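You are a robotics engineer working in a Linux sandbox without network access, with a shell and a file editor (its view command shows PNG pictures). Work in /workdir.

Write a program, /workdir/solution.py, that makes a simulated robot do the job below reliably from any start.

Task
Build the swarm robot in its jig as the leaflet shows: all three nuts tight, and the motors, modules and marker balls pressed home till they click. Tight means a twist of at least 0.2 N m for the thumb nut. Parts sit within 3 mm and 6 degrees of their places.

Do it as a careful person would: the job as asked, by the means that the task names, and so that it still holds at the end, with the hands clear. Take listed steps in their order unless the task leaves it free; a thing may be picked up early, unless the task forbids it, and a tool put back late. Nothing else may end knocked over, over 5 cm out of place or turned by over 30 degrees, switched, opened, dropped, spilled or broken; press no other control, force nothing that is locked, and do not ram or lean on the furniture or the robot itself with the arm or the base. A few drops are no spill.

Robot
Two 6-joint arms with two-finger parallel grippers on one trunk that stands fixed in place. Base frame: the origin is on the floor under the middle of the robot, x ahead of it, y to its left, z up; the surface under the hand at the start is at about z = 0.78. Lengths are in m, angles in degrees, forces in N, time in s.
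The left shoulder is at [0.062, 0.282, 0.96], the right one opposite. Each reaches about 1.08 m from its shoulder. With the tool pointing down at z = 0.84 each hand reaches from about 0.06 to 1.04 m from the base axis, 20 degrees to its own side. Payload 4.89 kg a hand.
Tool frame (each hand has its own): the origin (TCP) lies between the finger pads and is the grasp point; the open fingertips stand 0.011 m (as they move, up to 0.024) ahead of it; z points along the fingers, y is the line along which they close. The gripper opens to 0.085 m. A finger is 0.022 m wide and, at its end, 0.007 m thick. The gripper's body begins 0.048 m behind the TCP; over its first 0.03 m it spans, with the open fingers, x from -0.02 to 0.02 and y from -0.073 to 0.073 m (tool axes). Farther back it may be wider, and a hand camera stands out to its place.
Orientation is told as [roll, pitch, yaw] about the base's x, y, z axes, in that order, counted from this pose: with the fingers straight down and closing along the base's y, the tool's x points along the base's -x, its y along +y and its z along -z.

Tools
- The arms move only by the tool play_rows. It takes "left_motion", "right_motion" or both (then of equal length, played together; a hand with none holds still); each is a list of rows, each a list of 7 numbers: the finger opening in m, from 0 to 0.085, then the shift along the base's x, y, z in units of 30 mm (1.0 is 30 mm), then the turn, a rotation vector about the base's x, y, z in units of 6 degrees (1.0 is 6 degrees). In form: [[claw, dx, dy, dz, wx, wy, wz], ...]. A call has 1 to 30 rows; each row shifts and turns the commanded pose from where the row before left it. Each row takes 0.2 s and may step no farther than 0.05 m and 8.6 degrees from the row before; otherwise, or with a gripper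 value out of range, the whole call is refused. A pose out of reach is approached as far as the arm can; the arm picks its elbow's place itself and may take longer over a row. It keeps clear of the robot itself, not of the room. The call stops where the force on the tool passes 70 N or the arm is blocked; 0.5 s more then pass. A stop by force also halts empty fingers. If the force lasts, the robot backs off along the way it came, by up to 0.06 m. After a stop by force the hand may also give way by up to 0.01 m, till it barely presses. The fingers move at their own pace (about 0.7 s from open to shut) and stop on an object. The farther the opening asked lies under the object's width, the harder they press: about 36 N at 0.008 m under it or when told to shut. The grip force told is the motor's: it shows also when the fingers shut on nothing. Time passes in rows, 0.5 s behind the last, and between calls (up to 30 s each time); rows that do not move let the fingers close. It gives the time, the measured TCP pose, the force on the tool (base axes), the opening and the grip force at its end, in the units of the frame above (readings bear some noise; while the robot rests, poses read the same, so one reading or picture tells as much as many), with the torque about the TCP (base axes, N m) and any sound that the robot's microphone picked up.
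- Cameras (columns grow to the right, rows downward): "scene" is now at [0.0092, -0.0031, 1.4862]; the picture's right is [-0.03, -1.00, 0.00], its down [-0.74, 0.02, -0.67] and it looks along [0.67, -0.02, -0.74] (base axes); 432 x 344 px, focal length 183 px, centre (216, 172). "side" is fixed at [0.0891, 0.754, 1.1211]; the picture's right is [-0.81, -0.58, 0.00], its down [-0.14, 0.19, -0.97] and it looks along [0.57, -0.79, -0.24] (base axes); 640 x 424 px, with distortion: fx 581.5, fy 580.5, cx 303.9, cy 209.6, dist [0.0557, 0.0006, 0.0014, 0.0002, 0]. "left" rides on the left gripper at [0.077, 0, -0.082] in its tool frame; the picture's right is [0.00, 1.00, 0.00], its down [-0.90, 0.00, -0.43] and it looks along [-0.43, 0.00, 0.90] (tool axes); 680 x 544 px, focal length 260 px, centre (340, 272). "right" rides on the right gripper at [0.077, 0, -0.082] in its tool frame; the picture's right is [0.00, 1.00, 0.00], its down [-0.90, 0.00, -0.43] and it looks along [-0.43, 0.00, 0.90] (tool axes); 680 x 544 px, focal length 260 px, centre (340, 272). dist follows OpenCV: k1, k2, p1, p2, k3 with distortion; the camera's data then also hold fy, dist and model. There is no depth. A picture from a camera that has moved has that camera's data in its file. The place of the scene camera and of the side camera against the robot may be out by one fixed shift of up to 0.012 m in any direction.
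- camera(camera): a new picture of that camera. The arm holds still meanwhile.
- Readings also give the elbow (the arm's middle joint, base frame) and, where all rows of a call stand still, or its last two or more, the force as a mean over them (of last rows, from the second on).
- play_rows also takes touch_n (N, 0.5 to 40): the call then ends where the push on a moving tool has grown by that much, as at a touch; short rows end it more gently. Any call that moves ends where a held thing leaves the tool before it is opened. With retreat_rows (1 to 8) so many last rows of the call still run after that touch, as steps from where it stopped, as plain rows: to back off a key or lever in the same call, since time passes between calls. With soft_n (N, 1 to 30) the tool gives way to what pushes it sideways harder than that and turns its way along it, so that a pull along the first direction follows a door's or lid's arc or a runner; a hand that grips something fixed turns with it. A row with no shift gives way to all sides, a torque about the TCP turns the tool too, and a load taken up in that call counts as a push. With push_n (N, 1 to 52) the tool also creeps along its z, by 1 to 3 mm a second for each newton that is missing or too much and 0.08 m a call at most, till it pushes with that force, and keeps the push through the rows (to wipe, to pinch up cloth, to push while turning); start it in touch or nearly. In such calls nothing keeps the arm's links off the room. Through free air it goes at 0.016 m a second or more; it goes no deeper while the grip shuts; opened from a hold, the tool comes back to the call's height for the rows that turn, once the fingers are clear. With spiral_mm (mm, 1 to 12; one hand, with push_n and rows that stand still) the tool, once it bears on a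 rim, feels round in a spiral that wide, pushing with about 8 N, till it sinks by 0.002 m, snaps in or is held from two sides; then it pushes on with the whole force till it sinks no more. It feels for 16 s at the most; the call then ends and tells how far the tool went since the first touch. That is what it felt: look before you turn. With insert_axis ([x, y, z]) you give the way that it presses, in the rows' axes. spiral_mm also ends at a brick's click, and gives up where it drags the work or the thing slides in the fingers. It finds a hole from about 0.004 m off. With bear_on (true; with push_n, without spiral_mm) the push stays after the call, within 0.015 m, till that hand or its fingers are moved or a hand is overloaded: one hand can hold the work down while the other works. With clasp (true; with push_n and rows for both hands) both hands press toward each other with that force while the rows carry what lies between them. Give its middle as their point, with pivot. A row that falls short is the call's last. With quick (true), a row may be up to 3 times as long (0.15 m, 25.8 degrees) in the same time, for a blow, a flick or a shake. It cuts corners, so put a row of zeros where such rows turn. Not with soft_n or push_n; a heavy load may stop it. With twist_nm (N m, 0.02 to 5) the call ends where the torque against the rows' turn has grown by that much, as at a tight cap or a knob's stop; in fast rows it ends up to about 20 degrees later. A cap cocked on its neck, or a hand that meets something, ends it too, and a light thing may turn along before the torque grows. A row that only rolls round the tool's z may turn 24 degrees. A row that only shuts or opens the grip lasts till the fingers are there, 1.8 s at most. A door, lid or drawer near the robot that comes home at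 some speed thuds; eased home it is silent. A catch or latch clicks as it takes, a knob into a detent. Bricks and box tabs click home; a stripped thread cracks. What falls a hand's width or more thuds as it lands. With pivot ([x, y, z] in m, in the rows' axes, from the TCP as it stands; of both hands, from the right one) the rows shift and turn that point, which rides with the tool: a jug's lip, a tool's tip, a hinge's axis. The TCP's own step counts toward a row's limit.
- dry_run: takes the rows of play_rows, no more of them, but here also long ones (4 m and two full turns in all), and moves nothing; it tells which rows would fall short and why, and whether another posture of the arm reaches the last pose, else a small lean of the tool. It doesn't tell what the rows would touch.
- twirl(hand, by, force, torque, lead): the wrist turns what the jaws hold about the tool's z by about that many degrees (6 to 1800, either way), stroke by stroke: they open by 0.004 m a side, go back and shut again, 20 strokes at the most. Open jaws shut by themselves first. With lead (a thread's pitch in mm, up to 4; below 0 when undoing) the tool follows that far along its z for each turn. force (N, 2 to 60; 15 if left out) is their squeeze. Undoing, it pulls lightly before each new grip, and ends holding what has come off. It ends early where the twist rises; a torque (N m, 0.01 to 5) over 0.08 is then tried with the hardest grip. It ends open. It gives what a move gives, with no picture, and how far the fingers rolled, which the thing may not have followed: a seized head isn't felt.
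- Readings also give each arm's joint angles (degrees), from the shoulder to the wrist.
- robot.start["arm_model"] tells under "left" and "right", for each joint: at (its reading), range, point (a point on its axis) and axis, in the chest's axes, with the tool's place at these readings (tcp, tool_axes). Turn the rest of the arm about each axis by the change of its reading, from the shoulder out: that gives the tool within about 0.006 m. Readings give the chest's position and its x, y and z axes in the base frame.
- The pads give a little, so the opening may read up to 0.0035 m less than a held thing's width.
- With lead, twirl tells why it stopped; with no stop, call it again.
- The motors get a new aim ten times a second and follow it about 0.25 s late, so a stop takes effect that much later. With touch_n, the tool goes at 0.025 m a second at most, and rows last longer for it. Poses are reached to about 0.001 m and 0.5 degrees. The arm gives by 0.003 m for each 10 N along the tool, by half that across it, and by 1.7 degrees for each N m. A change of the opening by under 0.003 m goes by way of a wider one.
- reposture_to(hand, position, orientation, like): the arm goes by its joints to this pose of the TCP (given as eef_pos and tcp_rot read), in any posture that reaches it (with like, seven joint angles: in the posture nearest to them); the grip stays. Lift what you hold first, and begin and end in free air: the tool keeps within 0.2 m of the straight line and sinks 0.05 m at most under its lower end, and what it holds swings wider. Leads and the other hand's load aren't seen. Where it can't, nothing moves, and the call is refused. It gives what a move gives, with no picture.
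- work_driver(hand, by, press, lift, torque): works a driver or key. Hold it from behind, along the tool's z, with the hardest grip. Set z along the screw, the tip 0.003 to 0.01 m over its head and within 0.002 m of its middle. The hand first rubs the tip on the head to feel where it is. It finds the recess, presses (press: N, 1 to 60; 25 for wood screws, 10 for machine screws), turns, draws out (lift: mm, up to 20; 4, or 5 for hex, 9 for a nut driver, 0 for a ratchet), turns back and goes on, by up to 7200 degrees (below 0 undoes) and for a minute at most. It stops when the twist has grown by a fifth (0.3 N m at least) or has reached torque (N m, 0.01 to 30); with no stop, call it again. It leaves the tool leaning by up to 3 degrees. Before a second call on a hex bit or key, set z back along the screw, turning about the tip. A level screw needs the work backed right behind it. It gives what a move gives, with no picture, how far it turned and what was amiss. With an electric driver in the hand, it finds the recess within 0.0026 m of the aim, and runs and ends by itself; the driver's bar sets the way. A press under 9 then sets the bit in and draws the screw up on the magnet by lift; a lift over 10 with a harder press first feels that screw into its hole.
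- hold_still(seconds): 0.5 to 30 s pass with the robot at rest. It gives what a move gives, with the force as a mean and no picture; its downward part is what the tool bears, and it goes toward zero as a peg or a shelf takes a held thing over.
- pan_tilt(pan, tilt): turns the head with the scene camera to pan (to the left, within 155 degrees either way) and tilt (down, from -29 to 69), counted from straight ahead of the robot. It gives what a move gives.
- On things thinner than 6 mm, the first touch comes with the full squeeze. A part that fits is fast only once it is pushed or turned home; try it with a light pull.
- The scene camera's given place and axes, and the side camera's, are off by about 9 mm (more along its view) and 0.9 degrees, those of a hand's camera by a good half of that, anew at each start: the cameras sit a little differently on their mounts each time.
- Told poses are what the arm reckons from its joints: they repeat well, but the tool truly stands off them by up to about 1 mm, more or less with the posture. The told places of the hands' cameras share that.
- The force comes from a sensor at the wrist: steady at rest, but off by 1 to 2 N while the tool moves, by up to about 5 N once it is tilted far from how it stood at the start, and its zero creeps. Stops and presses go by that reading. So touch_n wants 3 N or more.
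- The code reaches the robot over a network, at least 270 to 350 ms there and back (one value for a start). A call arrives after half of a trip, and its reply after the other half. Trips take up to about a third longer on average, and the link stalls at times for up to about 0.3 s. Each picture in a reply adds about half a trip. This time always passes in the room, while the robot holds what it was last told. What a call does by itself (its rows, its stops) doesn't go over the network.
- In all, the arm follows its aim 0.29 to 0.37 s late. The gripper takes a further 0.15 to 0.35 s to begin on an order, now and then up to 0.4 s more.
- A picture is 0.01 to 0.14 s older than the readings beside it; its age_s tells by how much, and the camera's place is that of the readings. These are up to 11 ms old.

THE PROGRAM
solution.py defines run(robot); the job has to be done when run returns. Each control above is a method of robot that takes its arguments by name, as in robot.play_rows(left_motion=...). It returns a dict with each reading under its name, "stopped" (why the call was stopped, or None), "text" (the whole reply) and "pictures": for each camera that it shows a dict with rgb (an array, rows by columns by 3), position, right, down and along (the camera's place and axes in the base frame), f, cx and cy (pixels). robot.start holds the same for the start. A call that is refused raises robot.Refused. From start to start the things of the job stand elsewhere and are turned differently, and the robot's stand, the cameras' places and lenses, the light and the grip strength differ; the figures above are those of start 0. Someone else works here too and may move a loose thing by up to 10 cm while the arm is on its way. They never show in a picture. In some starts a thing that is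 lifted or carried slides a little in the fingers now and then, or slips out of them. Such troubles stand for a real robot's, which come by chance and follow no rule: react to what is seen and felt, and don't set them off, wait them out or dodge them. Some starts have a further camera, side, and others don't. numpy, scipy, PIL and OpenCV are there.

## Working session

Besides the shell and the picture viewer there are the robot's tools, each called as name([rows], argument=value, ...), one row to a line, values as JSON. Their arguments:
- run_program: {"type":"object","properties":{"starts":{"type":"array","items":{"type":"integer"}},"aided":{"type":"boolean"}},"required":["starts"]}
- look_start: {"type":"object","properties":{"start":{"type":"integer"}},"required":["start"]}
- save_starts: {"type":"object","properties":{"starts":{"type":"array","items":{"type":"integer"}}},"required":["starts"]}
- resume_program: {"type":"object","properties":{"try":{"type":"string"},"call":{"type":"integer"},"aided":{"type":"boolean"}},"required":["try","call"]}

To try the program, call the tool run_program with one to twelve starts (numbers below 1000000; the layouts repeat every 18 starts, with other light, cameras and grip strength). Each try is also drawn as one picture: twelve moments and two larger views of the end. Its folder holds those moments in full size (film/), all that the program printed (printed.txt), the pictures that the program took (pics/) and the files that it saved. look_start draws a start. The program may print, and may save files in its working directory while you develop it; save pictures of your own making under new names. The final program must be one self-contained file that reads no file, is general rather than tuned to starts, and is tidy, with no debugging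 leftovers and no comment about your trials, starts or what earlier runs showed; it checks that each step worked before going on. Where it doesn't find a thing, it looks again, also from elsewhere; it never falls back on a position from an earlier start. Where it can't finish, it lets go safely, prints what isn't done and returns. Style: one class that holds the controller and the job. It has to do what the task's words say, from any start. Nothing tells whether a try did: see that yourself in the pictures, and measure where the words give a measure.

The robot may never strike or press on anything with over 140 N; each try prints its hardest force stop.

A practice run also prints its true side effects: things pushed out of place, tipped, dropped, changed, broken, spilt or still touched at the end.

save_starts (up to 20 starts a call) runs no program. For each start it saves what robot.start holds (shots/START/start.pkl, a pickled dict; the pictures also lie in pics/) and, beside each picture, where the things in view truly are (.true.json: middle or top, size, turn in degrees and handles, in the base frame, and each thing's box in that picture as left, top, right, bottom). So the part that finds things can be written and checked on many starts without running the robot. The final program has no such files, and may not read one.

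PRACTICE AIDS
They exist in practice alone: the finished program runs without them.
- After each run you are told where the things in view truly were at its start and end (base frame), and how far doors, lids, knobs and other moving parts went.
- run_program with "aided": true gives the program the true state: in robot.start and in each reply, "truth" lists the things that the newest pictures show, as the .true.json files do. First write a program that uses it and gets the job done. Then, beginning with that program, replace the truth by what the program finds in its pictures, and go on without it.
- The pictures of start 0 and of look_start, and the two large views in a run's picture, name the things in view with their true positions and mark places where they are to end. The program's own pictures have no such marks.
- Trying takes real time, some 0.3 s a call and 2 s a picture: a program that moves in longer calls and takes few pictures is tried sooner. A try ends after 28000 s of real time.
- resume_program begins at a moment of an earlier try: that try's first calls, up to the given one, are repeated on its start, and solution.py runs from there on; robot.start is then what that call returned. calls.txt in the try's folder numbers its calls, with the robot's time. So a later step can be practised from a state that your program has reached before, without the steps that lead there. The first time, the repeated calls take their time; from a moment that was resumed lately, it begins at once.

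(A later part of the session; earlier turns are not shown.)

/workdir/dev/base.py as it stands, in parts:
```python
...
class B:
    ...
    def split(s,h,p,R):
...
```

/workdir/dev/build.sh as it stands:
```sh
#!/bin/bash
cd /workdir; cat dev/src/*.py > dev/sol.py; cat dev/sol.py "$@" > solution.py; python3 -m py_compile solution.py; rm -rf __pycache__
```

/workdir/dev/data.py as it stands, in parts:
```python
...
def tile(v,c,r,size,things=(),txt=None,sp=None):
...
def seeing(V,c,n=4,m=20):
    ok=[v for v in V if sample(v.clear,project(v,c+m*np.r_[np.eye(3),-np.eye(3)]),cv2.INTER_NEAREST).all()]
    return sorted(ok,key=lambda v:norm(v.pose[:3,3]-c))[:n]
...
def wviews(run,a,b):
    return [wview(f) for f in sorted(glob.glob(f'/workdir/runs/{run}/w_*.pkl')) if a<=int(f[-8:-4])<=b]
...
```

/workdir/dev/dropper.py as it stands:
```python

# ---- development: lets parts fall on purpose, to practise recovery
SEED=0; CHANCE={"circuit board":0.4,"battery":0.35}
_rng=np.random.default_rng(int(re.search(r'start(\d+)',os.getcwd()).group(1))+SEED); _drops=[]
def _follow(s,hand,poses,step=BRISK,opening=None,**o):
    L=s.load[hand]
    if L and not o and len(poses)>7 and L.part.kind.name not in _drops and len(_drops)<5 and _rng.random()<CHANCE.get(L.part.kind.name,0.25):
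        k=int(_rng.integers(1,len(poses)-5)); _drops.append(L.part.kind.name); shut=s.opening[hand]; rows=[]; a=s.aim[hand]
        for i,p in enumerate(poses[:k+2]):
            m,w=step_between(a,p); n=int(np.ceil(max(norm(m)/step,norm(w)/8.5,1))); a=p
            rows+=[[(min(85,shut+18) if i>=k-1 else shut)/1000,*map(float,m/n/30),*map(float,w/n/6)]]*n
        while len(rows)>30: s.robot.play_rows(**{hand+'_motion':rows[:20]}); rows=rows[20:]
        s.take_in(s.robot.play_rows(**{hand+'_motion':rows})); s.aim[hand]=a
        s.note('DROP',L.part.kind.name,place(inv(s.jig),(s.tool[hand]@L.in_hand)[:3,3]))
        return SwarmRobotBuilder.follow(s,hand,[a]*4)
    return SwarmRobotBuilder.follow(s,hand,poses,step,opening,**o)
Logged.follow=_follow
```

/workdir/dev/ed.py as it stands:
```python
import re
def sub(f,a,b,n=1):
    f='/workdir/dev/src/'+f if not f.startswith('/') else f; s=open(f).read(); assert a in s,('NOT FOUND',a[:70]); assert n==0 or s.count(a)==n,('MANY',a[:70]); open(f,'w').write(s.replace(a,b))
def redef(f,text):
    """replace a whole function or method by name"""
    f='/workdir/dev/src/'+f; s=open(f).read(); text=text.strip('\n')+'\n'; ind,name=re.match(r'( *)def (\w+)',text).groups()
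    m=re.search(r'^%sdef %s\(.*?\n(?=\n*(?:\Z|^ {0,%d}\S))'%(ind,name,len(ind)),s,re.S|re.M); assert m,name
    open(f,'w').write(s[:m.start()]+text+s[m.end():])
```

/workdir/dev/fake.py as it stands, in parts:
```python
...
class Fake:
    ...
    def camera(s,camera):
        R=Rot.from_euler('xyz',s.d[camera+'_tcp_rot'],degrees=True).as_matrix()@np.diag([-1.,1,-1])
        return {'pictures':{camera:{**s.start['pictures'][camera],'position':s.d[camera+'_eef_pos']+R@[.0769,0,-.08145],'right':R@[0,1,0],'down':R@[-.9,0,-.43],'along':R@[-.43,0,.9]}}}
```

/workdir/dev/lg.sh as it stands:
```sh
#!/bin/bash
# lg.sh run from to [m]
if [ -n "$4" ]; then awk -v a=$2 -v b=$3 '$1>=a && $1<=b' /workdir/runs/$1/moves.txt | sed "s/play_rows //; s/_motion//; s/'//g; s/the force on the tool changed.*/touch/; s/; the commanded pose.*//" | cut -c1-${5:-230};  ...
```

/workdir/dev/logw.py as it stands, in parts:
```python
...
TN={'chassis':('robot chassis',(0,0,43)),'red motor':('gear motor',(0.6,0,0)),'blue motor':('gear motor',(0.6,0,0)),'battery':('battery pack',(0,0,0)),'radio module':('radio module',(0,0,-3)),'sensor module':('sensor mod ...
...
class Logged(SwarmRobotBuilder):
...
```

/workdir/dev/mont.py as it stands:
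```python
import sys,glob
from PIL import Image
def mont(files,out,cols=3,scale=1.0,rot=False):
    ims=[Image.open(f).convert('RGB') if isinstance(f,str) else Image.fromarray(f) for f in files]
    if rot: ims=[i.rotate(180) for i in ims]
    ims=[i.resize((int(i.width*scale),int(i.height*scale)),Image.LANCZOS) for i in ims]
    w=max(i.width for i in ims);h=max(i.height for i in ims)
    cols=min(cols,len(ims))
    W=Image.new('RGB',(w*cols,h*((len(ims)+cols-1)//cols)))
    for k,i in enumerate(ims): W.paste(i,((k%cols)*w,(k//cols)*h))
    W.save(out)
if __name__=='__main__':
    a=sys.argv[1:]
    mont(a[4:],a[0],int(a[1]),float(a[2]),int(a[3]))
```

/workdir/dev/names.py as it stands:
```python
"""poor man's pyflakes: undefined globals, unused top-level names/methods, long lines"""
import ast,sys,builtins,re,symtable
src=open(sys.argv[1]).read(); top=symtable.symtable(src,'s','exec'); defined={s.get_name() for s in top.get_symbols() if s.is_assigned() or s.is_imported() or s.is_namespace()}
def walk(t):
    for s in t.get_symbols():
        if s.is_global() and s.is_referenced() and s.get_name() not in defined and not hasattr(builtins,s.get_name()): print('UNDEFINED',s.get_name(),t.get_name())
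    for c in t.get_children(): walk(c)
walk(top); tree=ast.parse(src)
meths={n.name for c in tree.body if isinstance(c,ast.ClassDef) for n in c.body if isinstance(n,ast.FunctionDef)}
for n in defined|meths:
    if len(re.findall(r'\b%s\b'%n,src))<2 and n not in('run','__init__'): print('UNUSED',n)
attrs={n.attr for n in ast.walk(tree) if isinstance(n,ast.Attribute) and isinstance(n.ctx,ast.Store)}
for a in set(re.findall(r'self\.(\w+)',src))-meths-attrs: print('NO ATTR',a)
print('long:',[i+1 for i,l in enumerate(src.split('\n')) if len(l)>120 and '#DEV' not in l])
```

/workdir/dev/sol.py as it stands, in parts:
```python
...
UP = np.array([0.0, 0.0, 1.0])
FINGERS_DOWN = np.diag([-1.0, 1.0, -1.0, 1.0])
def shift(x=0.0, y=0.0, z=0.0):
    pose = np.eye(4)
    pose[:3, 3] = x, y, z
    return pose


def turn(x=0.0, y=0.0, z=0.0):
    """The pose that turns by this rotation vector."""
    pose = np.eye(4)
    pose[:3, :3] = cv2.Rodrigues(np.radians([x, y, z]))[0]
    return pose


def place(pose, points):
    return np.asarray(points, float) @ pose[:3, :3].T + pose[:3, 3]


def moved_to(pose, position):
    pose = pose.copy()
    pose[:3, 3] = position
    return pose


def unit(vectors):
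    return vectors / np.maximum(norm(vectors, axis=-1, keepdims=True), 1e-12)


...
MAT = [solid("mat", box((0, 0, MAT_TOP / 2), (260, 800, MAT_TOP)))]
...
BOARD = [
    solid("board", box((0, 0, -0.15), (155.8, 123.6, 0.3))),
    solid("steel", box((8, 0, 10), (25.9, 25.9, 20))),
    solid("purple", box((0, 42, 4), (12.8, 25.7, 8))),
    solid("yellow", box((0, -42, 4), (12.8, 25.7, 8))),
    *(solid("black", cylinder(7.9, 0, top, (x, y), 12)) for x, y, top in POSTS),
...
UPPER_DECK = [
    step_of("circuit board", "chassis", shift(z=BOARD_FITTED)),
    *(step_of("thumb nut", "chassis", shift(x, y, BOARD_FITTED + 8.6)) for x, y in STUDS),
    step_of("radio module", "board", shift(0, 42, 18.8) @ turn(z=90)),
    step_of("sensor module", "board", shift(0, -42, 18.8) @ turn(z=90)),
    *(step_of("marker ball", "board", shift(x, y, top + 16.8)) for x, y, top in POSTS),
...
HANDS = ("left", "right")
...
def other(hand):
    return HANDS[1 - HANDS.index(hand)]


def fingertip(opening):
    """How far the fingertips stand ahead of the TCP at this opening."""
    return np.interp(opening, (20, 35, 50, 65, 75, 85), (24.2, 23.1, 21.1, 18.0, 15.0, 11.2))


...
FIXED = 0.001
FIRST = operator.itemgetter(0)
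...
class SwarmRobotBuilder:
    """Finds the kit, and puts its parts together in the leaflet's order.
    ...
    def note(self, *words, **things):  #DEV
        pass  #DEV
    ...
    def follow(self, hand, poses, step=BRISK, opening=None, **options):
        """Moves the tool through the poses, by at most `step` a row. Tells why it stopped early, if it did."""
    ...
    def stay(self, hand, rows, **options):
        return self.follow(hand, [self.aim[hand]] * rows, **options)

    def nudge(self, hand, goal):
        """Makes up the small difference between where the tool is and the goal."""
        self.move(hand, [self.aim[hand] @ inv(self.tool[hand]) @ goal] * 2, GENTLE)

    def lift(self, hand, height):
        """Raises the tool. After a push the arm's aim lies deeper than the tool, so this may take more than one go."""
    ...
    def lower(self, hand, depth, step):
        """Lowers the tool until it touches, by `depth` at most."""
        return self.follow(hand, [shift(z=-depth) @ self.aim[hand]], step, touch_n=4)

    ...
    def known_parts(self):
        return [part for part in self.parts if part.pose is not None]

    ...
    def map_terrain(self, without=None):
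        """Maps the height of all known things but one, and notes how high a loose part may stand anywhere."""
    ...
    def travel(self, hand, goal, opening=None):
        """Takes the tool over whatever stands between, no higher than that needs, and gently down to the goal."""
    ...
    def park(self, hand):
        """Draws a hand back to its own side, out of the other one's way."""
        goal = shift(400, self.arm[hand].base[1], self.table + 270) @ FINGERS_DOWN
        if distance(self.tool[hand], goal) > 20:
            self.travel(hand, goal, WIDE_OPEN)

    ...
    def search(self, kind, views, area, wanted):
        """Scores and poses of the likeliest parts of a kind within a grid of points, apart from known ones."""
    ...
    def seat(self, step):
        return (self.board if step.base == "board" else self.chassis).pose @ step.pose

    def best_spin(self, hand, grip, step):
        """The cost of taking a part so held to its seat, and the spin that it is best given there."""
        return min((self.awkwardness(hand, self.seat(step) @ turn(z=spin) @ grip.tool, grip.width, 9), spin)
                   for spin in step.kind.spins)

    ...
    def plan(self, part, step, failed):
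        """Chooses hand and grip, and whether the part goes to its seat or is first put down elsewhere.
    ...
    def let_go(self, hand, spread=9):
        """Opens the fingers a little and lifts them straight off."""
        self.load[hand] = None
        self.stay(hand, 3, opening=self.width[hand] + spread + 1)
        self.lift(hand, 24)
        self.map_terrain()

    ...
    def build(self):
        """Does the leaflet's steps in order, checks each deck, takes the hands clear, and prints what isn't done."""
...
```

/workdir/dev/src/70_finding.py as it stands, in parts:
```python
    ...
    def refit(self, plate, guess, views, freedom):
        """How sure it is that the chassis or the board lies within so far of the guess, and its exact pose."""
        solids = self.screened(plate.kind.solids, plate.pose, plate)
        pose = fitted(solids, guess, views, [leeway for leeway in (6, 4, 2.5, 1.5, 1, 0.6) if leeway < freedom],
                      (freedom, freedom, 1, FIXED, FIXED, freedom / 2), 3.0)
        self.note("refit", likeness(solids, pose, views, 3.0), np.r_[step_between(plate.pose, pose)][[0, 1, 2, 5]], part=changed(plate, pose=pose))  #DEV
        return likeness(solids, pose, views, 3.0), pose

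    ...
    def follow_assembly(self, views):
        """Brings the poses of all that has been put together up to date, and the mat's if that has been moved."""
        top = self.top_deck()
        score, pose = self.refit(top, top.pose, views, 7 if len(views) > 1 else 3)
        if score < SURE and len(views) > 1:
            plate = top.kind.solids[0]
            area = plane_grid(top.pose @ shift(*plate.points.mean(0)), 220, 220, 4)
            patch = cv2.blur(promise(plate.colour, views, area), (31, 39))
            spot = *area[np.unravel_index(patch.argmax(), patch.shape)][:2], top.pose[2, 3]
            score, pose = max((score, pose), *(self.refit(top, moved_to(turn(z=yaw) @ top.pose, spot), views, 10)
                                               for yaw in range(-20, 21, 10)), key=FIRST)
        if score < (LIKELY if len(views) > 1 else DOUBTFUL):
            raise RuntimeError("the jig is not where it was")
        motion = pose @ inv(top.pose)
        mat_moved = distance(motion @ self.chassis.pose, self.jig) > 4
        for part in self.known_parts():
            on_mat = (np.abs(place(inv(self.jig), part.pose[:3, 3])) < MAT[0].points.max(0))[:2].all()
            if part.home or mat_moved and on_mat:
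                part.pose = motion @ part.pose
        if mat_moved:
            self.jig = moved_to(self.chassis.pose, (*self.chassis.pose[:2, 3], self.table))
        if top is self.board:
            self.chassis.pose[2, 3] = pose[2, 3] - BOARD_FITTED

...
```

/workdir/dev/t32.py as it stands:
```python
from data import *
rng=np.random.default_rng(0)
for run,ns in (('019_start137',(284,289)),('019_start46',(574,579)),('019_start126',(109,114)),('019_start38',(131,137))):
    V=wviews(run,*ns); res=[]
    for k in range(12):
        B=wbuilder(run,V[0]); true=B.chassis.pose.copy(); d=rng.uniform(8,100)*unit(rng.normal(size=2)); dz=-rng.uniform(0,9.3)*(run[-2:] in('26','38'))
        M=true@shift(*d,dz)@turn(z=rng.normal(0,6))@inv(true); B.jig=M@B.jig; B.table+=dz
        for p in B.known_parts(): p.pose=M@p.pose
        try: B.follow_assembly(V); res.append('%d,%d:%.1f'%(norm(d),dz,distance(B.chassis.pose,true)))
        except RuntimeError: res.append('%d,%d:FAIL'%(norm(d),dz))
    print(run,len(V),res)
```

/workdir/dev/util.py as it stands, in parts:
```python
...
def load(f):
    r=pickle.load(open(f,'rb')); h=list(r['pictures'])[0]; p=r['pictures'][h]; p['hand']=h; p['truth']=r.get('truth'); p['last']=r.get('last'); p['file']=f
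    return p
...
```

```bash
cd /workdir/dev && export OMP_NUM_THREADS=1 OPENBLAS_NUM_THREADS=1 && python3 - <<'E'
from ed import *
sub('70_finding.py','(freedom, freedom, 1, FIXED, FIXED, freedom / 2)','(freedom, freedom, freedom - 2, FIXED, FIXED, freedom / 2)')
sub('70_finding.py','''            score, pose = max((score, pose), *(self.refit(top, moved_to(turn(z=yaw) @ top.pose, spot), views, 10)
                                               for yaw in range(-20, 21, 10)), key=FIRST)
''','''            guesses = [moved_to(turn(z=yaw) @ top.pose, spot + UP * z) for yaw in range(-20, 21, 10) for z in (0, 7)]
            score, pose = max((score, pose), *(self.refit(top, guess, views, 10) for guess in guesses), key=FIRST)
''')
E
./build.sh; python3 t32.py
```

```text
019_start137 3 ['66,0:0.6', '91,0:0.4', '83,0:0.7', '24,0:0.7', '10,0:0.4', '43,0:0.4', '71,0:0.3', '36,0:0.4', '60,0:0.4', '89,0:0.5', '80,0:0.6', '21,0:0.4']
019_start46 3 ['45,0:0.2', '69,0:0.2', '65,0:0.2', '99,0:0.2', '56,0:0.2', '93,0:0.2', '9,0:0.2', '97,0:0.2', '81,0:0.2', '93,0:0.2', '74,0:0.2', '14,0:0.2']
019_start126 3 ['96,-2:0.5', '28,-5:0.5', '59,-7:0.5', '96,-5:0.5', '21,0:0.5', '46,-3:0.5', '68,-8:0.5', '87,-3:0.6', '97,-2:0.5', '89,-9:0.5', '24,-6:0.5', '93,-2:0.5']
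019_start38 3 ['69,-3:0.4', '59,-4:0.4', '16,0:0.4', '98,-1:0.4', '25,-8:0.4', '53,-3:0.4', '74,-8:0.3', '91,-1:0.4', '14,-4:0.4', '69,-4:0.4', '80,-1:0.4', '52,-8:0.3']
```

```bash
cd /workdir && cat > dev/mover.py <<'E'

# ---- development: moves the board for real, or shifts the belief about the mat; measures the nuts at the end
_N=int(re.search(r'start(\d+)',os.getcwd()).group(1)); _r=np.random.default_rng(_N+7); MODE=PLAN.get(_N,'')
if 'drop' in MODE: CHANCE["circuit board"]=1.0
else: del Logged.follow
def _move_board(s):
    T=[t for f in glob.glob(f'/workdir/shots/{_N%18}/pics/*scene.true.json') for t in json.load(open(f))['things']]
    c=np.array([t for t in T if t['name']=='circuit board'][0]['centre'])*1000
    O=[(np.array(t['centre'])*1000,max(t['size'][:2])*600) for t in T if t['name'] in [n for n,_ in TN.values()] and t['name'] not in('circuit board','robot chassis')]
    for k in range(3000):
        d=np.r_[_r.uniform(-45,45),_r.uniform(-95,0),0]
        if norm(d)>80-k/40 and all((np.abs(p-c-d)[:2]>np.array([80,64])+r).any() for p,r in O): break
    for h in HANDS: s.park(h)
    g=shift(c[0]+8,c[1],829)@FINGERS_DOWN; h='right'
    s.follow(h,[shift(z=60)@g],opening=45); s.follow(h,[g]*2,8); s.stay(h,3,opening=17); s.follow(h,[shift(z=6)@g,shift(*d+6*UP)@g],8); s.lower(h,18,2); s.stay(h,4,opening=50); s.lift(h,70); s.park(h); s.note('MOVED BOARD',d)
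def _shift_belief(s):
    M=s.jig@shift(*_r.uniform(25,70)*unit(_r.normal(size=2)*(0.4,1)))@turn(z=_r.normal(0,2))@inv(s.jig)
    for p in s.known_parts():
        if not any(L and L.part is p for L in s.load.values()) and (np.abs(place(inv(s.jig),p.pose[:3,3]))[:2]<(130,400)).all(): p.pose=M@p.pose
    s.note('MOVED MAT',(M@s.jig-s.jig)[:3,3]); s.jig=M@s.jig; s.map_terrain(without=next((L.part for L in s.load.values() if L),None))
def _before(name,nth,what):
    old=getattr(Logged,name); count=[0]
    def new(s,*a):
        count[0]+=1
        if count[0]==nth: what(s)
        return old(s,*a)
    setattr(Logged,name,new)
if 'b0' in MODE: _before('find_kit',1,_move_board)
if 'b1' in MODE: _before('feel_board',1,_move_board)
if 'b2' in MODE: _before('calibrate',2,_move_board)
if 'b3' in MODE: _before('take_stock',1,_move_board)
if 'b4' in MODE: _before('carry_out',1,_move_board)
if 'mp' in MODE: _before('close_views',int(_r.integers(6,30)),_shift_belief)
if 'mi' in MODE: _before('line_up',int(_r.integers(1,15)),_shift_belief)
def _build(s):
    SwarmRobotBuilder.build(s)
    if 'tq' not in MODE: return
    for nut in [p for p in s.parts if p.home and p.kind.name=='thumb nut']:
        grip=Record(tool=shift(z=-4.5+fingertip(0))@FINGERS_DOWN,width=25); s.map_terrain(without=nut)
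        (c,spin),h=min((s.best_spin(h,grip,nut.home),h) for h in HANDS); tool=moved_to(s.seat(nut.home),nut.pose[:3,3])@turn(z=spin)@grip.tool
        s.map_terrain(); s.park(other(h)); s.travel(h,shift(z=15)@tool,38); s.nudge(h,shift(z=12)@tool); s.lower(h,12,2); s.stay(h,5,opening=0)
        def state():
            s.robot.camera(camera=h); r=s.robot.hold_still(seconds=0.5)
            return 'yaw %s Tz %s tool %s;'%(min((t for t in s.robot.truth if t['name']=='thumb nut'),key=lambda t:norm(np.array(t['centre'])*1000-nut.pose[:3,3]))['yaw'],r[h+'_torque'][2],r[h+'_tcp_rot'][2]),abs(r[h+'_torque'][2])
        out=[state()]
        while len(out)<9 and out[-1][1]<0.26: s.follow(h,[s.aim[h]@turn(z=0.7)]*3); out.append(state())
        s.note('TORQUE',*[o[0] for o in out]); s.let_go(h)
    for h in HANDS: s.park(h)
Logged.build=_build
E
cat > dev/plan.py <<'E'

PLAN={219:'drop',227:'drop',230:'drop',216:'b0 mp tq',220:'b1 mi tq',223:'b2 mp',224:'b3 mi',225:'b4 mi'}
E
dev/build.sh dev/logw.py dev/dropper.py dev/plan.py dev/mover.py; python3 dev/names.py dev/sol.py; df -h /workdir | tail -1
```

```text
long: []
/dev/vda        252G   12G   70G  14% /
```

run_program(starts=[219,227,230,216,220,223,224,225], aided=true)

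```text
start 219: the program ran to its end; ended at 1802 s after 713 calls; force stops 0; side effects: none; picture: runs/022_start219/film.png
truly, at the start (base frame, m): battery pack middle [0.539, 0.346, 0.797], turned 27.0 degrees; spacer middle [0.707, 0.222, 0.807], turned -112.0 degrees; spacer middle [0.486, -0.067, 0.798], turned 151.0 degrees; spacer middle [0.508, 0.041, 0.807], turned -91.0 degrees; circuit board middle [0.63, -0.255, 0.82], turned -90.0 degrees; gear motor middle [0.515, 0.19, 0.801], turned 23.0 degrees; gear motor middle [0.679, -0.38, 0.805], turned 76.0 degrees; thumb nut middle [0.712, 0.266, 0.796], turned -40.0 degrees; thumb nut middle [0.748, -0.134, 0.796], turned -154.0 degrees; thumb nut middle [0.617, 0.233, 0.796], turned 24.0 degrees; radio module middle [0.555, 0.064, 0.803], turned 32.0 degrees; sensor module middle [0.504, -0.289, 0.803], turned 14.0 degrees; marker ball middle [0.475, -0.347, 0.793], turned 87.0 degrees; marker ball middle [0.756, -0.211, 0.802], turned -134.0 degrees; marker ball middle [0.478, -0.147, 0.793], turned 168.0 degrees; robot chassis middle [0.63, -0.07, 0.823], turned -90.0 degrees
truly, at the end (base frame, m): battery pack middle [0.663, -0.071, 0.817], turned -90.0 degrees; spacer middle [0.568, -0.07, 0.823], turned -142.0 degrees; spacer middle [0.692, -0.121, 0.823], turned 122.0 degrees; spacer middle [0.693, -0.021, 0.823], turned -109.0 degrees; circuit board middle [0.63, -0.07, 0.862], turned -90.0 degrees; gear motor middle [0.608, -0.023, 0.816], turned -91.0 degrees; gear motor middle [0.608, -0.117, 0.816], turned -90.0 degrees; thumb nut middle [0.568, -0.07, 0.85], turned -135.0 degrees; thumb nut middle [0.692, -0.021, 0.85], turned -36.0 degrees; thumb nut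 middle [0.692, -0.121, 0.85], turned -35.0 degrees; radio module middle [0.63, -0.028, 0.859], turned 90.0 degrees; sensor module middle [0.63, -0.111, 0.859], turned 89.0 degrees; marker ball middle [0.568, -0.122, 0.889], turned 108.0 degrees; marker ball middle [0.698, -0.07, 0.883], turned 82.0 degrees; marker ball middle [0.568, -0.018, 0.877], turned -163.0 degrees
Trying the spacer again: it slipped out of the fingers.
Trying the circuit board again: it slipped out of the fingers.
Trying the thumb nut again: it slipped out of the fingers.
Trying the marker ball again: it slipped out of the fingers.
The swarm robot is built.

start 227: the program ran to its end; ended at 2730 s after 1232 calls; force stops 0; side effects: none; picture: runs/022_start227/film.png
truly, at the start (base frame, m): battery pack middle [0.582, 0.263, 0.8], turned 118.0 degrees; spacer middle [0.63, 0.1, 0.807], turned 26.0 degrees; spacer middle [0.416, 0.074, 0.807], turned 155.0 degrees; spacer middle [0.387, 0.395, 0.787], turned -135.0 degrees; circuit board middle [0.53, -0.205, 0.82], turned -90.0 degrees; gear motor middle [0.462, 0.397, 0.796], turned -178.0 degrees; gear motor middle [0.566, -0.478, 0.796], turned 0.0 degrees; thumb nut middle [0.649, -0.025, 0.796], turned 92.0 degrees; thumb nut middle [0.388, 0.266, 0.789], turned -170.0 degrees; thumb nut middle [0.493, 0.181, 0.796], turned 6.0 degrees; radio module middle [0.41, 0.222, 0.803], turned -100.0 degrees; sensor module middle [0.407, -0.283, 0.803], turned 167.0 degrees; marker ball middle [0.645, -0.149, 0.802], turned 83.0 degrees; marker ball middle [0.385, -0.237, 0.793], turned 77.0 degrees; marker ball middle [0.387, -0.099, 0.793], turned -3.0 degrees; robot leaflet middle [0.81, -0.1, 0.913],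 turned -80.0 degrees
truly, at the end (base frame, m): battery pack middle [0.563, -0.02, 0.817], turned -90.0 degrees; spacer middle [0.593, 0.03, 0.823], turned 61.0 degrees; spacer middle [0.592, -0.071, 0.823], turned 154.0 degrees; spacer middle [0.469, -0.02, 0.823], turned -124.0 degrees; circuit board middle [0.531, -0.02, 0.862], turned -90.0 degrees; gear motor middle [0.509, 0.027, 0.816], turned -90.0 degrees; gear motor middle [0.509, -0.067, 0.816], turned -90.0 degrees; thumb nut middle [0.593, 0.03, 0.85], turned 166.0 degrees; thumb nut middle [0.469, -0.02, 0.85], turned 141.0 degrees; thumb nut middle [0.593, -0.07, 0.85], turned -70.0 degrees; radio module middle [0.531, 0.022, 0.859], turned -90.0 degrees; sensor module middle [0.531, -0.063, 0.859], turned -91.0 degrees; marker ball middle [0.599, -0.021, 0.883], turned 115.0 degrees; marker ball middle [0.47, 0.032, 0.877], turned 118.0 degrees; marker ball middle [0.454, -0.066, 0.857], turned -131.0 degrees
Trying the blue motor again: it slipped out of the fingers.
Trying the blue motor again: it slipped out of the fingers.
Trying the blue motor again: it does not click this side up.
Trying the blue motor again: it does not click this side up.
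Trying the spacer again: it slipped out of the fingers.
Trying the circuit board again: it slipped out of the fingers.
Trying the thumb nut again: it slipped out of the fingers.
Trying the thumb nut again: it slipped out of the fingers.
Trying the thumb nut again: it slipped out of the fingers.
Trying the marker ball again: it slipped out of the fingers.
Trying the marker ball again: it slipped out of the fingers.
Stopping: no marker ball was found. Not done: marker ball.

start 230: the program ran to its end; ended at 965 s after 487 calls; force stops 0; side effects: none; picture: runs/022_start230/film.png
truly, at the start (base frame, m): battery pack middle [0.675, 0.417, 0.8], turned -7.0 degrees; spacer middle [0.544, 0.5, 0.787], turned -162.0 degrees; spacer middle [0.712, 0.468, 0.807], turned -140.0 degrees; spacer middle [0.524, 0.159, 0.798], turned -47.0 degrees; circuit board middle [0.68, -0.105, 0.82], turned -90.0 degrees; gear motor middle [0.544, 0.408, 0.801], turned 173.0 degrees; gear motor middle [0.549, -0.233, 0.801], turned -31.0 degrees; thumb nut middle [0.775, 0.35, 0.796], turned -94.0 degrees; thumb nut middle [0.659, 0.226, 0.796], turned 113.0 degrees; thumb nut middle [0.555, 0.323, 0.796], turned 178.0 degrees; radio module middle [0.645, 0.469, 0.803], turned -176.0 degrees; sensor module middle [0.694, -0.347, 0.786], turned -167.0 degrees; marker ball middle [0.809, -0.153, 0.802], turned -82.0 degrees; marker ball middle [0.659, -0.234, 0.802], turned 94.0 degrees; marker ball middle [0.525, 0.019, 0.793], turned 53.0 degrees; robot chassis middle [0.68, 0.08, 0.823], turned -90.0 degrees
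truly, at the end (base frame, m): battery pack middle [0.675, 0.417, 0.8], turned -7.0 degrees; spacer middle [0.544, 0.5, 0.787], turned -162.0 degrees; spacer middle [0.712, 0.468, 0.807], turned -141.0 degrees; spacer middle [0.524, 0.159, 0.798], turned -47.0 degrees; circuit board middle [0.68, -0.105, 0.82], turned -90.0 degrees; gear motor middle [0.74, 0.212, 0.807], turned -7.0 degrees; gear motor middle [0.549, -0.233, 0.801], turned -31.0 degrees; thumb nut middle [0.775, 0.35, 0.796], turned -94.0 degrees; thumb nut middle [0.661, 0.225, 0.796], turned 106.0 degrees; thumb nut middle [0.555, 0.323, 0.796], turned 178.0 degrees; radio module middle [0.645, 0.469, 0.803], turned -176.0 degrees; sensor module middle [0.694, -0.347, 0.786], turned -167.0 degrees; marker ball middle [0.809, -0.153, 0.802], turned -82.0 degrees; marker ball middle [0.659, -0.234, 0.802], turned 94.0 degrees; marker ball middle [0.525, 0.019, 0.793], turned 53.0 degrees
Trying the red motor again: it slipped out of the fingers.
Stopping: the red motor could not be fitted. Not done: red motor, blue motor, battery, spacer, spacer, spacer, circuit board, thumb nut, thumb nut, thumb nut, radio module, sensor module, marker ball, marker ball, marker ball.

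start 216: the program ran to its end; ended at 2048 s after 828 calls; force stops 0; side effects: none; picture: runs/022_start216/film.png
truly, at the start (base frame, m): battery pack middle [0.685, 0.324, 0.8], turned -166.0 degrees; spacer middle [0.833, 0.124, 0.787], turned -90.0 degrees; spacer middle [0.788, 0.052, 0.807], turned -62.0 degrees; spacer middle [0.802, 0.261, 0.807], turned -138.0 degrees; circuit board middle [0.68, -0.205, 0.82], turned -90.0 degrees; gear motor middle [0.541, 0.307, 0.801], turned -165.0 degrees; gear motor middle [0.565, -0.392, 0.806], turned 110.0 degrees; thumb nut middle [0.526, 0.108, 0.787], turned -78.0 degrees; thumb nut middle [0.52, -0.046, 0.787], turned -125.0 degrees; thumb nut middle [0.646, 0.418, 0.787], turned 120.0 degrees; radio module middle [0.54, 0.178, 0.794], turned 73.0 degrees; sensor module middle [0.779, -0.438, 0.794], turned -168.0 degrees; marker ball middle [0.642, -0.357, 0.802], turned 110.0 degrees; marker ball middle [0.666, -0.434, 0.789], turned 175.0 degrees; marker ball middle [0.789, -0.095, 0.802], turned 114.0 degrees; robot chassis middle [0.68, -0.02, 0.823], turned -90.0 degrees
truly, at the end (base frame, m): battery pack middle [0.713, -0.021, 0.817], turned -90.0 degrees; spacer middle [0.742, -0.071, 0.823], turned -127.0 degrees; spacer middle [0.743, 0.029, 0.823], turned -25.0 degrees; spacer middle [0.618, -0.02, 0.823], turned -162.0 degrees; circuit board middle [0.681, -0.02, 0.862], turned -90.0 degrees; gear motor middle [0.659, 0.027, 0.816], turned -90.0 degrees; gear motor middle [0.658, -0.067, 0.816], turned -90.0 degrees; thumb nut middle [0.743, 0.029, 0.85], turned -128.0 degrees; thumb nut middle [0.742, -0.071, 0.85], turned -115.0 degrees; thumb nut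 middle [0.619, -0.02, 0.85], turned -23.0 degrees; radio module middle [0.681, 0.021, 0.859], turned 90.0 degrees; sensor module middle [0.68, -0.062, 0.859], turned -90.0 degrees; marker ball middle [0.619, 0.032, 0.877], turned 150.0 degrees; marker ball middle [0.618, -0.072, 0.889], turned 8.0 degrees; marker ball middle [0.749, -0.021, 0.883], turned 149.0 degrees
Trying the blue motor again: it does not click this side up.
Trying the spacer again: the jig is not where it was.
The swarm robot is built.

start 220: the program ran to its end; ended at 110 s after 51 calls; force stops 0; side effects: bot pcb on the floor; picture: runs/022_start220/film.png
truly, at the start (base frame, m): battery pack middle [0.588, 0.358, 0.8], turned -145.0 degrees; spacer middle [0.564, 0.292, 0.807], turned -138.0 degrees; spacer middle [0.728, 0.144, 0.807], turned 147.0 degrees; spacer middle [0.806, -0.062, 0.807], turned 42.0 degrees; circuit board middle [0.68, -0.205, 0.82], turned -90.0 degrees; gear motor middle [0.537, 0.142, 0.801], turned 148.0 degrees; gear motor middle [0.688, -0.337, 0.805], turned -142.0 degrees; thumb nut middle [0.552, -0.041, 0.796], turned -24.0 degrees; thumb nut middle [0.722, 0.244, 0.796], turned 145.0 degrees; thumb nut middle [0.802, 0.114, 0.796], turned -142.0 degrees; radio module middle [0.776, 0.411, 0.792], turned -21.0 degrees; sensor module middle [0.521, -0.124, 0.794], turned 173.0 degrees; marker ball middle [0.577, -0.277, 0.802], turned 149.0 degrees; marker ball middle [0.804, -0.128, 0.802], turned 180.0 degrees; marker ball middle [0.618, -0.483, 0.793], turned -34.0 degrees; robot chassis middle [0.68, -0.02, 0.823], turned -90.0 degrees
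truly, at the end (base frame, m): battery pack middle [0.588, 0.358, 0.8], turned -145.0 degrees; spacer middle [0.564, 0.292, 0.807], turned -138.0 degrees; spacer middle [0.728, 0.144, 0.807], turned 147.0 degrees; spacer middle [0.806, -0.062, 0.807], turned 42.0 degrees; circuit board middle [0.206, -0.722, 0.015], turned 20.0 degrees; gear motor middle [0.537, 0.142, 0.801], turned 148.0 degrees; gear motor middle [0.688, -0.337, 0.805], turned -142.0 degrees; thumb nut middle [0.552, -0.041, 0.796], turned -24.0 degrees; thumb nut middle [0.722, 0.244, 0.796], turned 145.0 degrees; thumb nut middle [0.802, 0.114, 0.796], turned -142.0 degrees; radio module middle [0.776, 0.411, 0.792], turned -21.0 degrees; sensor module middle [0.521, -0.124, 0.794], turned 173.0 degrees; marker ball middle [0.577, -0.277, 0.802], turned 149.0 degrees; marker ball middle [0.804, -0.128, 0.802], turned 180.0 degrees; marker ball middle [0.618, -0.483, 0.793], turned -34.0 degrees
Looking again: the board is not where it was seen.
Looking again: the circuit board is not in sight.
Looking again: the board's gold rings are not seen clearly.
Looking again: the circuit board is not in sight.
Stopping: the kit was not found. Not done: red motor, blue motor, battery, spacer, spacer, spacer, circuit board, thumb nut, thumb nut, thumb nut, radio module, sensor module, marker ball, marker ball, marker ball.

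start 223: the program ran to its end; ended at 1807 s after 673 calls; force stops 0; side effects: none; picture: runs/022_start223/film.png
truly, at the start (base frame, m): battery pack middle [0.752, 0.349, 0.8], turned 113.0 degrees; spacer middle [0.599, 0.424, 0.807], turned 162.0 degrees; spacer middle [0.749, -0.01, 0.807], turned -131.0 degrees; spacer middle [0.651, 0.422, 0.807], turned 162.0 degrees; circuit board middle [0.63, -0.155, 0.82], turned -90.0 degrees; gear motor middle [0.644, 0.168, 0.805], turned -141.0 degrees; gear motor middle [0.698, -0.426, 0.796], turned 142.0 degrees; thumb nut middle [0.722, 0.142, 0.796], turned 33.0 degrees; thumb nut middle [0.715, 0.426, 0.796], turned 87.0 degrees; thumb nut middle [0.518, 0.297, 0.796], turned -20.0 degrees; radio module middle [0.521, 0.451, 0.794], turned 14.0 degrees; sensor module middle [0.633, -0.354, 0.803], turned -164.0 degrees; marker ball middle [0.586, -0.417, 0.793], turned -107.0 degrees; marker ball middle [0.755, -0.295, 0.802], turned -50.0 degrees; marker ball middle [0.486, -0.218, 0.789], turned -74.0 degrees; robot chassis middle [0.63, 0.03, 0.823], turned -90.0 degrees
truly, at the end (base frame, m): battery pack middle [0.663, 0.031, 0.817], turned -90.0 degrees; spacer middle [0.568, 0.03, 0.823], turned 120.0 degrees; spacer middle [0.693, 0.081, 0.823], turned -97.0 degrees; spacer middle [0.693, -0.019, 0.823], turned 123.0 degrees; circuit board middle [0.63, 0.031, 0.862], turned -90.0 degrees; gear motor middle [0.608, 0.077, 0.816], turned -90.0 degrees; gear motor middle [0.608, -0.017, 0.816], turned -90.0 degrees; thumb nut middle [0.692, 0.08, 0.85], turned -47.0 degrees; thumb nut middle [0.568, 0.03, 0.85], turned -143.0 degrees; thumb nut middle [0.693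, -0.02, 0.85], turned -105.0 degrees; radio module middle [0.63, 0.073, 0.859], turned -89.0 degrees; sensor module middle [0.63, -0.011, 0.859], turned -90.0 degrees; marker ball middle [0.568, -0.022, 0.889], turned -64.0 degrees; marker ball middle [0.698, 0.031, 0.883], turned -17.0 degrees; marker ball middle [0.568, 0.082, 0.877], turned -57.0 degrees
Looking again: the board has been moved.
Trying the blue motor again: the jig is not where it was.
Trying the blue motor again: the jig is not where it was.
The swarm robot is built.

start 224: the program ran to its end; ended at 1838 s after 664 calls; force stops 0; side effects: none; picture: runs/022_start224/film.png
truly, at the start (base frame, m): battery pack middle [0.752, 0.49, 0.8], turned 41.0 degrees; spacer middle [0.525, 0.282, 0.798], turned 82.0 degrees; spacer middle [0.617, 0.499, 0.807], turned 135.0 degrees; spacer middle [0.537, 0.447, 0.798], turned -34.0 degrees; circuit board middle [0.68, -0.055, 0.82], turned -90.0 degrees; gear motor middle [0.602, 0.265, 0.805], turned 167.0 degrees; gear motor middle [0.586, -0.305, 0.796], turned -22.0 degrees; thumb nut middle [0.566, 0.503, 0.796], turned 67.0 degrees; thumb nut middle [0.608, 0.445, 0.796], turned 163.0 degrees; thumb nut middle [0.796, 0.01, 0.796], turned 30.0 degrees; radio module middle [0.713, 0.566, 0.794], turned 81.0 degrees; sensor module middle [0.685, -0.186, 0.803], turned -21.0 degrees; marker ball middle [0.653, 0.035, 0.802], turned 36.0 degrees; marker ball middle [0.716, -0.265, 0.802], turned 10.0 degrees; marker ball middle [0.535, -0.169, 0.789], turned -100.0 degrees; robot chassis middle [0.68, 0.13, 0.823], turned -90.0 degrees
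truly, at the end (base frame, m): battery pack middle [0.711, 0.13, 0.817], turned -90.0 degrees; spacer middle [0.741, 0.18, 0.823], turned 91.0 degrees; spacer middle [0.618, 0.13, 0.823], turned 93.0 degrees; spacer middle [0.742, 0.08, 0.823], turned -65.0 degrees; circuit board middle [0.679, 0.13, 0.862], turned -90.0 degrees; gear motor middle [0.658, 0.177, 0.816], turned -90.0 degrees; gear motor middle [0.657, 0.083, 0.816], turned -90.0 degrees; thumb nut middle [0.618, 0.13, 0.85], turned -41.0 degrees; thumb nut middle [0.741, 0.08, 0.85], turned 3.0 degrees; thumb nut middle [0.742, 0.18, 0.85], turned -4.0 degrees; radio module middle [0.679, 0.172, 0.859], turned -90.0 degrees; sensor module middle [0.679, 0.088, 0.859], turned 90.0 degrees; marker ball middle [0.747, 0.13, 0.883], turned 113.0 degrees; marker ball middle [0.617, 0.078, 0.889], turned 33.0 degrees; marker ball middle [0.617, 0.182, 0.877], turned 24.0 degrees
Trying the battery again: the jig is not where it was.
The swarm robot is built.

start 225: the program ran to its end; ended at 1742 s after 667 calls; force stops 0; side effects: none; picture: runs/022_start225/film.png
truly, at the start (base frame, m): battery pack middle [0.653, 0.353, 0.8], turned 36.0 degrees; spacer middle [0.471, 0.187, 0.798], turned -101.0 degrees; spacer middle [0.581, 0.09, 0.807], turned -30.0 degrees; spacer middle [0.648, 0.442, 0.798], turned -162.0 degrees; circuit board middle [0.63, -0.205, 0.82], turned -90.0 degrees; gear motor middle [0.727, 0.14, 0.805], turned 109.0 degrees; gear motor middle [0.521, -0.4, 0.801], turned -81.0 degrees; thumb nut middle [0.488, 0.33, 0.789], turned 154.0 degrees; thumb nut middle [0.663, 0.097, 0.796], turned -43.0 degrees; thumb nut middle [0.491, 0.232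, 0.791], turned 99.0 degrees; radio module middle [0.486, 0.059, 0.794], turned 69.0 degrees; sensor module middle [0.697, -0.445, 0.794], turned -10.0 degrees; marker ball middle [0.475, -0.178, 0.793], turned 94.0 degrees; marker ball middle [0.46, -0.408, 0.793], turned -38.0 degrees; marker ball middle [0.716, -0.304, 0.802], turned -141.0 degrees; robot chassis middle [0.63, -0.02, 0.823], turned -90.0 degrees
truly, at the end (base frame, m): battery pack middle [0.663, -0.02, 0.817], turned -90.0 degrees; spacer middle [0.693, -0.071, 0.823], turned -126.0 degrees; spacer middle [0.693, 0.029, 0.823], turned 86.0 degrees; spacer middle [0.569, -0.021, 0.823], turned 151.0 degrees; circuit board middle [0.631, -0.02, 0.862], turned -90.0 degrees; gear motor middle [0.609, 0.026, 0.816], turned -90.0 degrees; gear motor middle [0.609, -0.068, 0.816], turned -90.0 degrees; thumb nut middle [0.569, -0.021, 0.85], turned 84.0 degrees; thumb nut middle [0.693, 0.029, 0.85], turned -6.0 degrees; thumb nut middle [0.693, -0.071, 0.85], turned -105.0 degrees; radio module middle [0.631, 0.021, 0.859], turned 90.0 degrees; sensor module middle [0.631, -0.063, 0.859], turned 89.0 degrees; marker ball middle [0.699, -0.02, 0.883], turned 94.0 degrees; marker ball middle [0.569, -0.072, 0.889], turned -16.0 degrees; marker ball middle [0.569, 0.032, 0.877], turned -109.0 degrees
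Trying the thumb nut again: the jig is not where it was.
Trying the thumb nut again: it is no longer where it was.
Trying the marker ball again: it slipped out of the fingers.
The swarm robot is built.
```

```bash
cd /workdir
grep -h TORQUE runs/022_start216/log.txt | cut -c1-300; dev/lg.sh 022_start220 15 36; dev/lg.sh 022_start220 18 28 m 170; dev/lg.sh 022_start230 110 175
```

```text
755 TORQUE yaw -127.0 Tz 0.02 tool -75.1; yaw -127.0 Tz 0.13 tool -75.9; yaw -127.0 Tz 0.12 tool -76.2; yaw -127.0 Tz 0.1 tool -77.0; yaw -127.0 Tz 0.13 tool -77.8; yaw -128.0 Tz 0.11 tool -78.6; yaw -128.0 Tz 0.12 tool -79.0; yaw -128.0 Tz 0.1 tool -79.8; yaw -128.0 Tz 0.13 tool -80.6;
790 TORQUE yaw -114.0 Tz -0.01 tool 75.2; yaw -114.0 Tz 0.08 tool 74.6; yaw -114.0 Tz 0.08 tool 73.7; yaw -114.0 Tz 0.03 tool 73.3; yaw -115.0 Tz 0.05 tool 72.3; yaw -115.0 Tz 0.02 tool 71.8; yaw -115.0 Tz 0.0 tool 70.8; yaw -115.0 Tz -0.05 tool 70.2; yaw -115.0 Tz -0.05 tool 69.7;
824 TORQUE yaw -19.0 Tz 0.05 tool 75.2; yaw -20.0 Tz 0.14 tool 74.4; yaw -20.0 Tz 0.12 tool 74.0; yaw -21.0 Tz 0.16 tool 73.2; yaw -21.0 Tz 0.14 tool 72.4; yaw -22.0 Tz 0.15 tool 71.6; yaw -22.0 Tz 0.15 tool 71.3; yaw -23.0 Tz 0.13 tool 70.5; yaw -23.0 Tz 0.12 tool 69.8;
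16 mount left [3 3 3 3 3] (0.1 -5.2 -8.6 0.3 -0.3 -0.2) 0.08
25 MOVED BOARD (44.8 -27.8 0.0)
29 felt left -10.90 835.60
32 green 0.03
34 green 0.73
18 39.0 {right: 10} [0.6881, -0.2057, 0.8889] [0.0, 0.0, 0.0] F [0.4, -1.0, 0.1] Tz -0.01 g 0.0452 0.0 
19 41.8 {right: 9} [0.688, -0.2059, 0.8303] [0.1, 0.1, 0.0] F [0.3, -1.5, 3.2] Tz 0.01 g 0.0452 0.1 
20 45.3 {right: 3} [0.6881, -0.2052, 0.829] [0.1, 0.1, 0.0] F [0.6, -0.4, 0.3] Tz -0.02 g 0.026 35.2 
21 47.9 {right: 8} [0.7325, -0.2329, 0.8345] [0.1, 0.1, 0.0] F [0.0, -0.4, -0.7] Tz 0.0 g 0.026 34.6 
22 49.9 {right: 9, touch_n: 4} [0.7328, -0.2329, 0.8291] [0.1, 0.1, 0.0] F [-0.5, 0.2, 0.5] Tz 0.0 g 0.026 35.3 {stopped: "stopped in row 6 (right hand): touch
23 52.3 {right: 4} [0.7328, -0.2329, 0.8287] [0.1, 0.1, 0.0] F [-0.7, 0.1, -0.7] Tz -0.01 g 0.05 0.1 
24 55.3 {right: 10} [0.7326, -0.2329, 0.8984] [0.1, 0.1, 0.0] F [-0.4, 0.1, -1.1] Tz -0.01 g 0.05 0.1 
25 58.9 {right: 13} [0.4007, -0.4198, 1.0507] [-0.1, 0.0, 0.0] F [-0.2, -0.7, -1.6] Tz -0.01 g 0.0876 0.0 
26 64.4 {left: 22} [0.6887, -0.2046, 0.8639] [-0.1, 0.2, -44.7] F [0.0, -0.4, 0.0] Tz -0.02 g 0.0 34.2 
27 66.0 {left: 3, touch_n: 7} [0.6891, -0.2043, 0.857] [-0.1, 0.2, -44.7] F [0.4, -0.1, 0.2] Tz 0.0 g 0.0 33.7 
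28 70.2 {left: 16, touch_n: 4} [0.6884, -0.2041, 0.8407] [-0.1, 0.2, -44.7] F [0.0, -0.3, 0.1] Tz -0.01 g 0.0 34.1 
110 gripped 19.90 (-0.0 0.3 -0.4)
113 DROP red motor (-44.5 107.3 79.3)
114 SETBACK it slipped out of the fingers
120 refit 0.65 (0.0 -0.0 0.1 0.0) err (-0.0 -0.2 -1.1) tilt 0/0
126 locate 0.05 red motor at (-44.2 121.2 26.3) err (19.5 -13.4 -1.9) tilt 12/46
126 stock 0.66 red motor at (-64.9 133.6 27.3) err (-0.7 -0.4 -0.9) tilt 46/46
132 locate 0.64 red motor at (-65.0 133.4 27.3) err (-0.8 -0.6 -0.8) tilt 47/46
132 plan left cost 351.20 301.82 lean 0 roll -85 spread 16 DETOUR (60.0 132.0 27.5)
135 last look 0.67 (0.2 0.6 -0.0) err (-0.6 -0.0 -0.8) tilt 47/46
138 gripped 43.20 (-0.3 0.3 -0.1)
143 set down (1.5 -0.4 -0.1)
152 locate 0.69 red motor at (62.4 131.7 26.9) err (-0.0 -0.6 -1.2) tilt 47/46
152 plan left cost 347.14 301.34 lean 0 roll 6 spread 16 DETOUR (60.0 132.0 27.5)
155 last look 0.73 (0.0 0.2 0.0) err (-0.0 -0.4 -1.2) tilt 47/46
158 gripped 43.20 (1.1 -0.3 0.5)
163 set down (0.4 -0.7 -0.8)
172 locate 0.68 red motor at (60.6 131.5 27.0) err (-0.8 0.2 -1.1) tilt 47/46
172 plan left cost 347.87 302.08 lean 0 roll 6 spread 16 DETOUR (60.0 132.0 27.6)
175 last look 0.73 (-0.1 -0.0 0.0) err (-0.9 0.2 -1.1) tilt 47/46
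```

```bash
cd /workdir/dev && export OMP_NUM_THREADS=1 OPENBLAS_NUM_THREADS=1
grep -v "AIM OFF" ../runs/022_start227/log.txt | tail -14 | cut -c1-110; grep -n "twirl" ../runs/022_start216/moves.txt | sed "s/{'hand.*Tz/ Tz/" | cut -c1-190 | head -4; python3 - <<'E'
from data import *
n=[int(l.split()[0]) for l in open('/workdir/runs/022_start227/log.txt') if 'SETBACK' in l][-1]
V=wviews('022_start227',n,n+45); c=np.array([454,-66,857.]); print([v.n for v in V],[t for t in V[0].truth if t['name']=='marker ball'][-1])
W=seeing(V,c,6,8); mont([tile(v,c,45,220,txt=str(v.n)) for v in W],'o.png',6)
E
```

```text
972 locate 0.01 marker ball at (-60.7 -13.7 34.3) err (15.0 32.0 -46.6) tilt 5/0
1100 locate 0.55 marker ball at (-144.9 -216.6 17.5) err (0.1 -0.3 0.5) tilt 0/0
1100 plan right cost 5.56 4.50 lean 0 roll -4 spread 16 15
1103 last look 0.46 (-0.3 -0.0 -0.0) err (-0.2 -0.3 0.5) tilt 0/0
1106 gripped 18.80 (0.6 0.0 0.5)
1111 in hand 0 err (0.0 0.5 -0.7) tilt 0/6
1111 refit 0.56 (0.1 -0.1 -0.2 -0.0) err (0.6 -0.3 -1.1) tilt 0/0
1112 lined up (0.2 -0.2 -0.2 0.3 -0.3 0.0)
1112 height 10.77 
1114 height -2.03 snap
1114 height -2.03 snap
1124 refit 0.65 (-0.0 -0.0 0.3 0.1) err (0.5 -0.3 -0.7) tilt 0/0
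1124 inspect [0.53 0.26] (-0.0 -0.2 0.9) 0.04 err (-0.1 -0.2 -0.0) tilt 0/0
1232 END t=2729 real=2514 cpu=168 mem=232
328:471 1006.4 twirl  Tz 0.0 g 0.0388 0.0 {'fingers rolled': 1060.0, 'strokes': 7}
329:472 1072.0 twirl  Tz -0.01 g 0.0381 0.2 {'fingers rolled': 900.0, 'strokes': 6}
330:473 1109.1 twirl  Tz 0.01 g 0.0376 0.1 {'stopped': 'the twist at the wrist rose to the torque asked for', 'fingers rolled': 224.0, 'strokes': 4}
352:503 1229.8 twirl  Tz 0.01 g 0.0381 0.0 {'fingers rolled': 1090.0, 'strokes': 7}
[962, 964, 966, 968, 970, 972, 974, 976, 978, 980, 982, 984, 986, 988, 990, 992, 995, 999, 1001, 1003, 1005] {'name': 'marker ball', 'centre': [0.454, -0.066, 0.857], 'size': [0.019, 0.019, 0.026], 'yaw': -131.0, 'tilt': 0, 'foot_top_z': [0.843, 0.87]}
```

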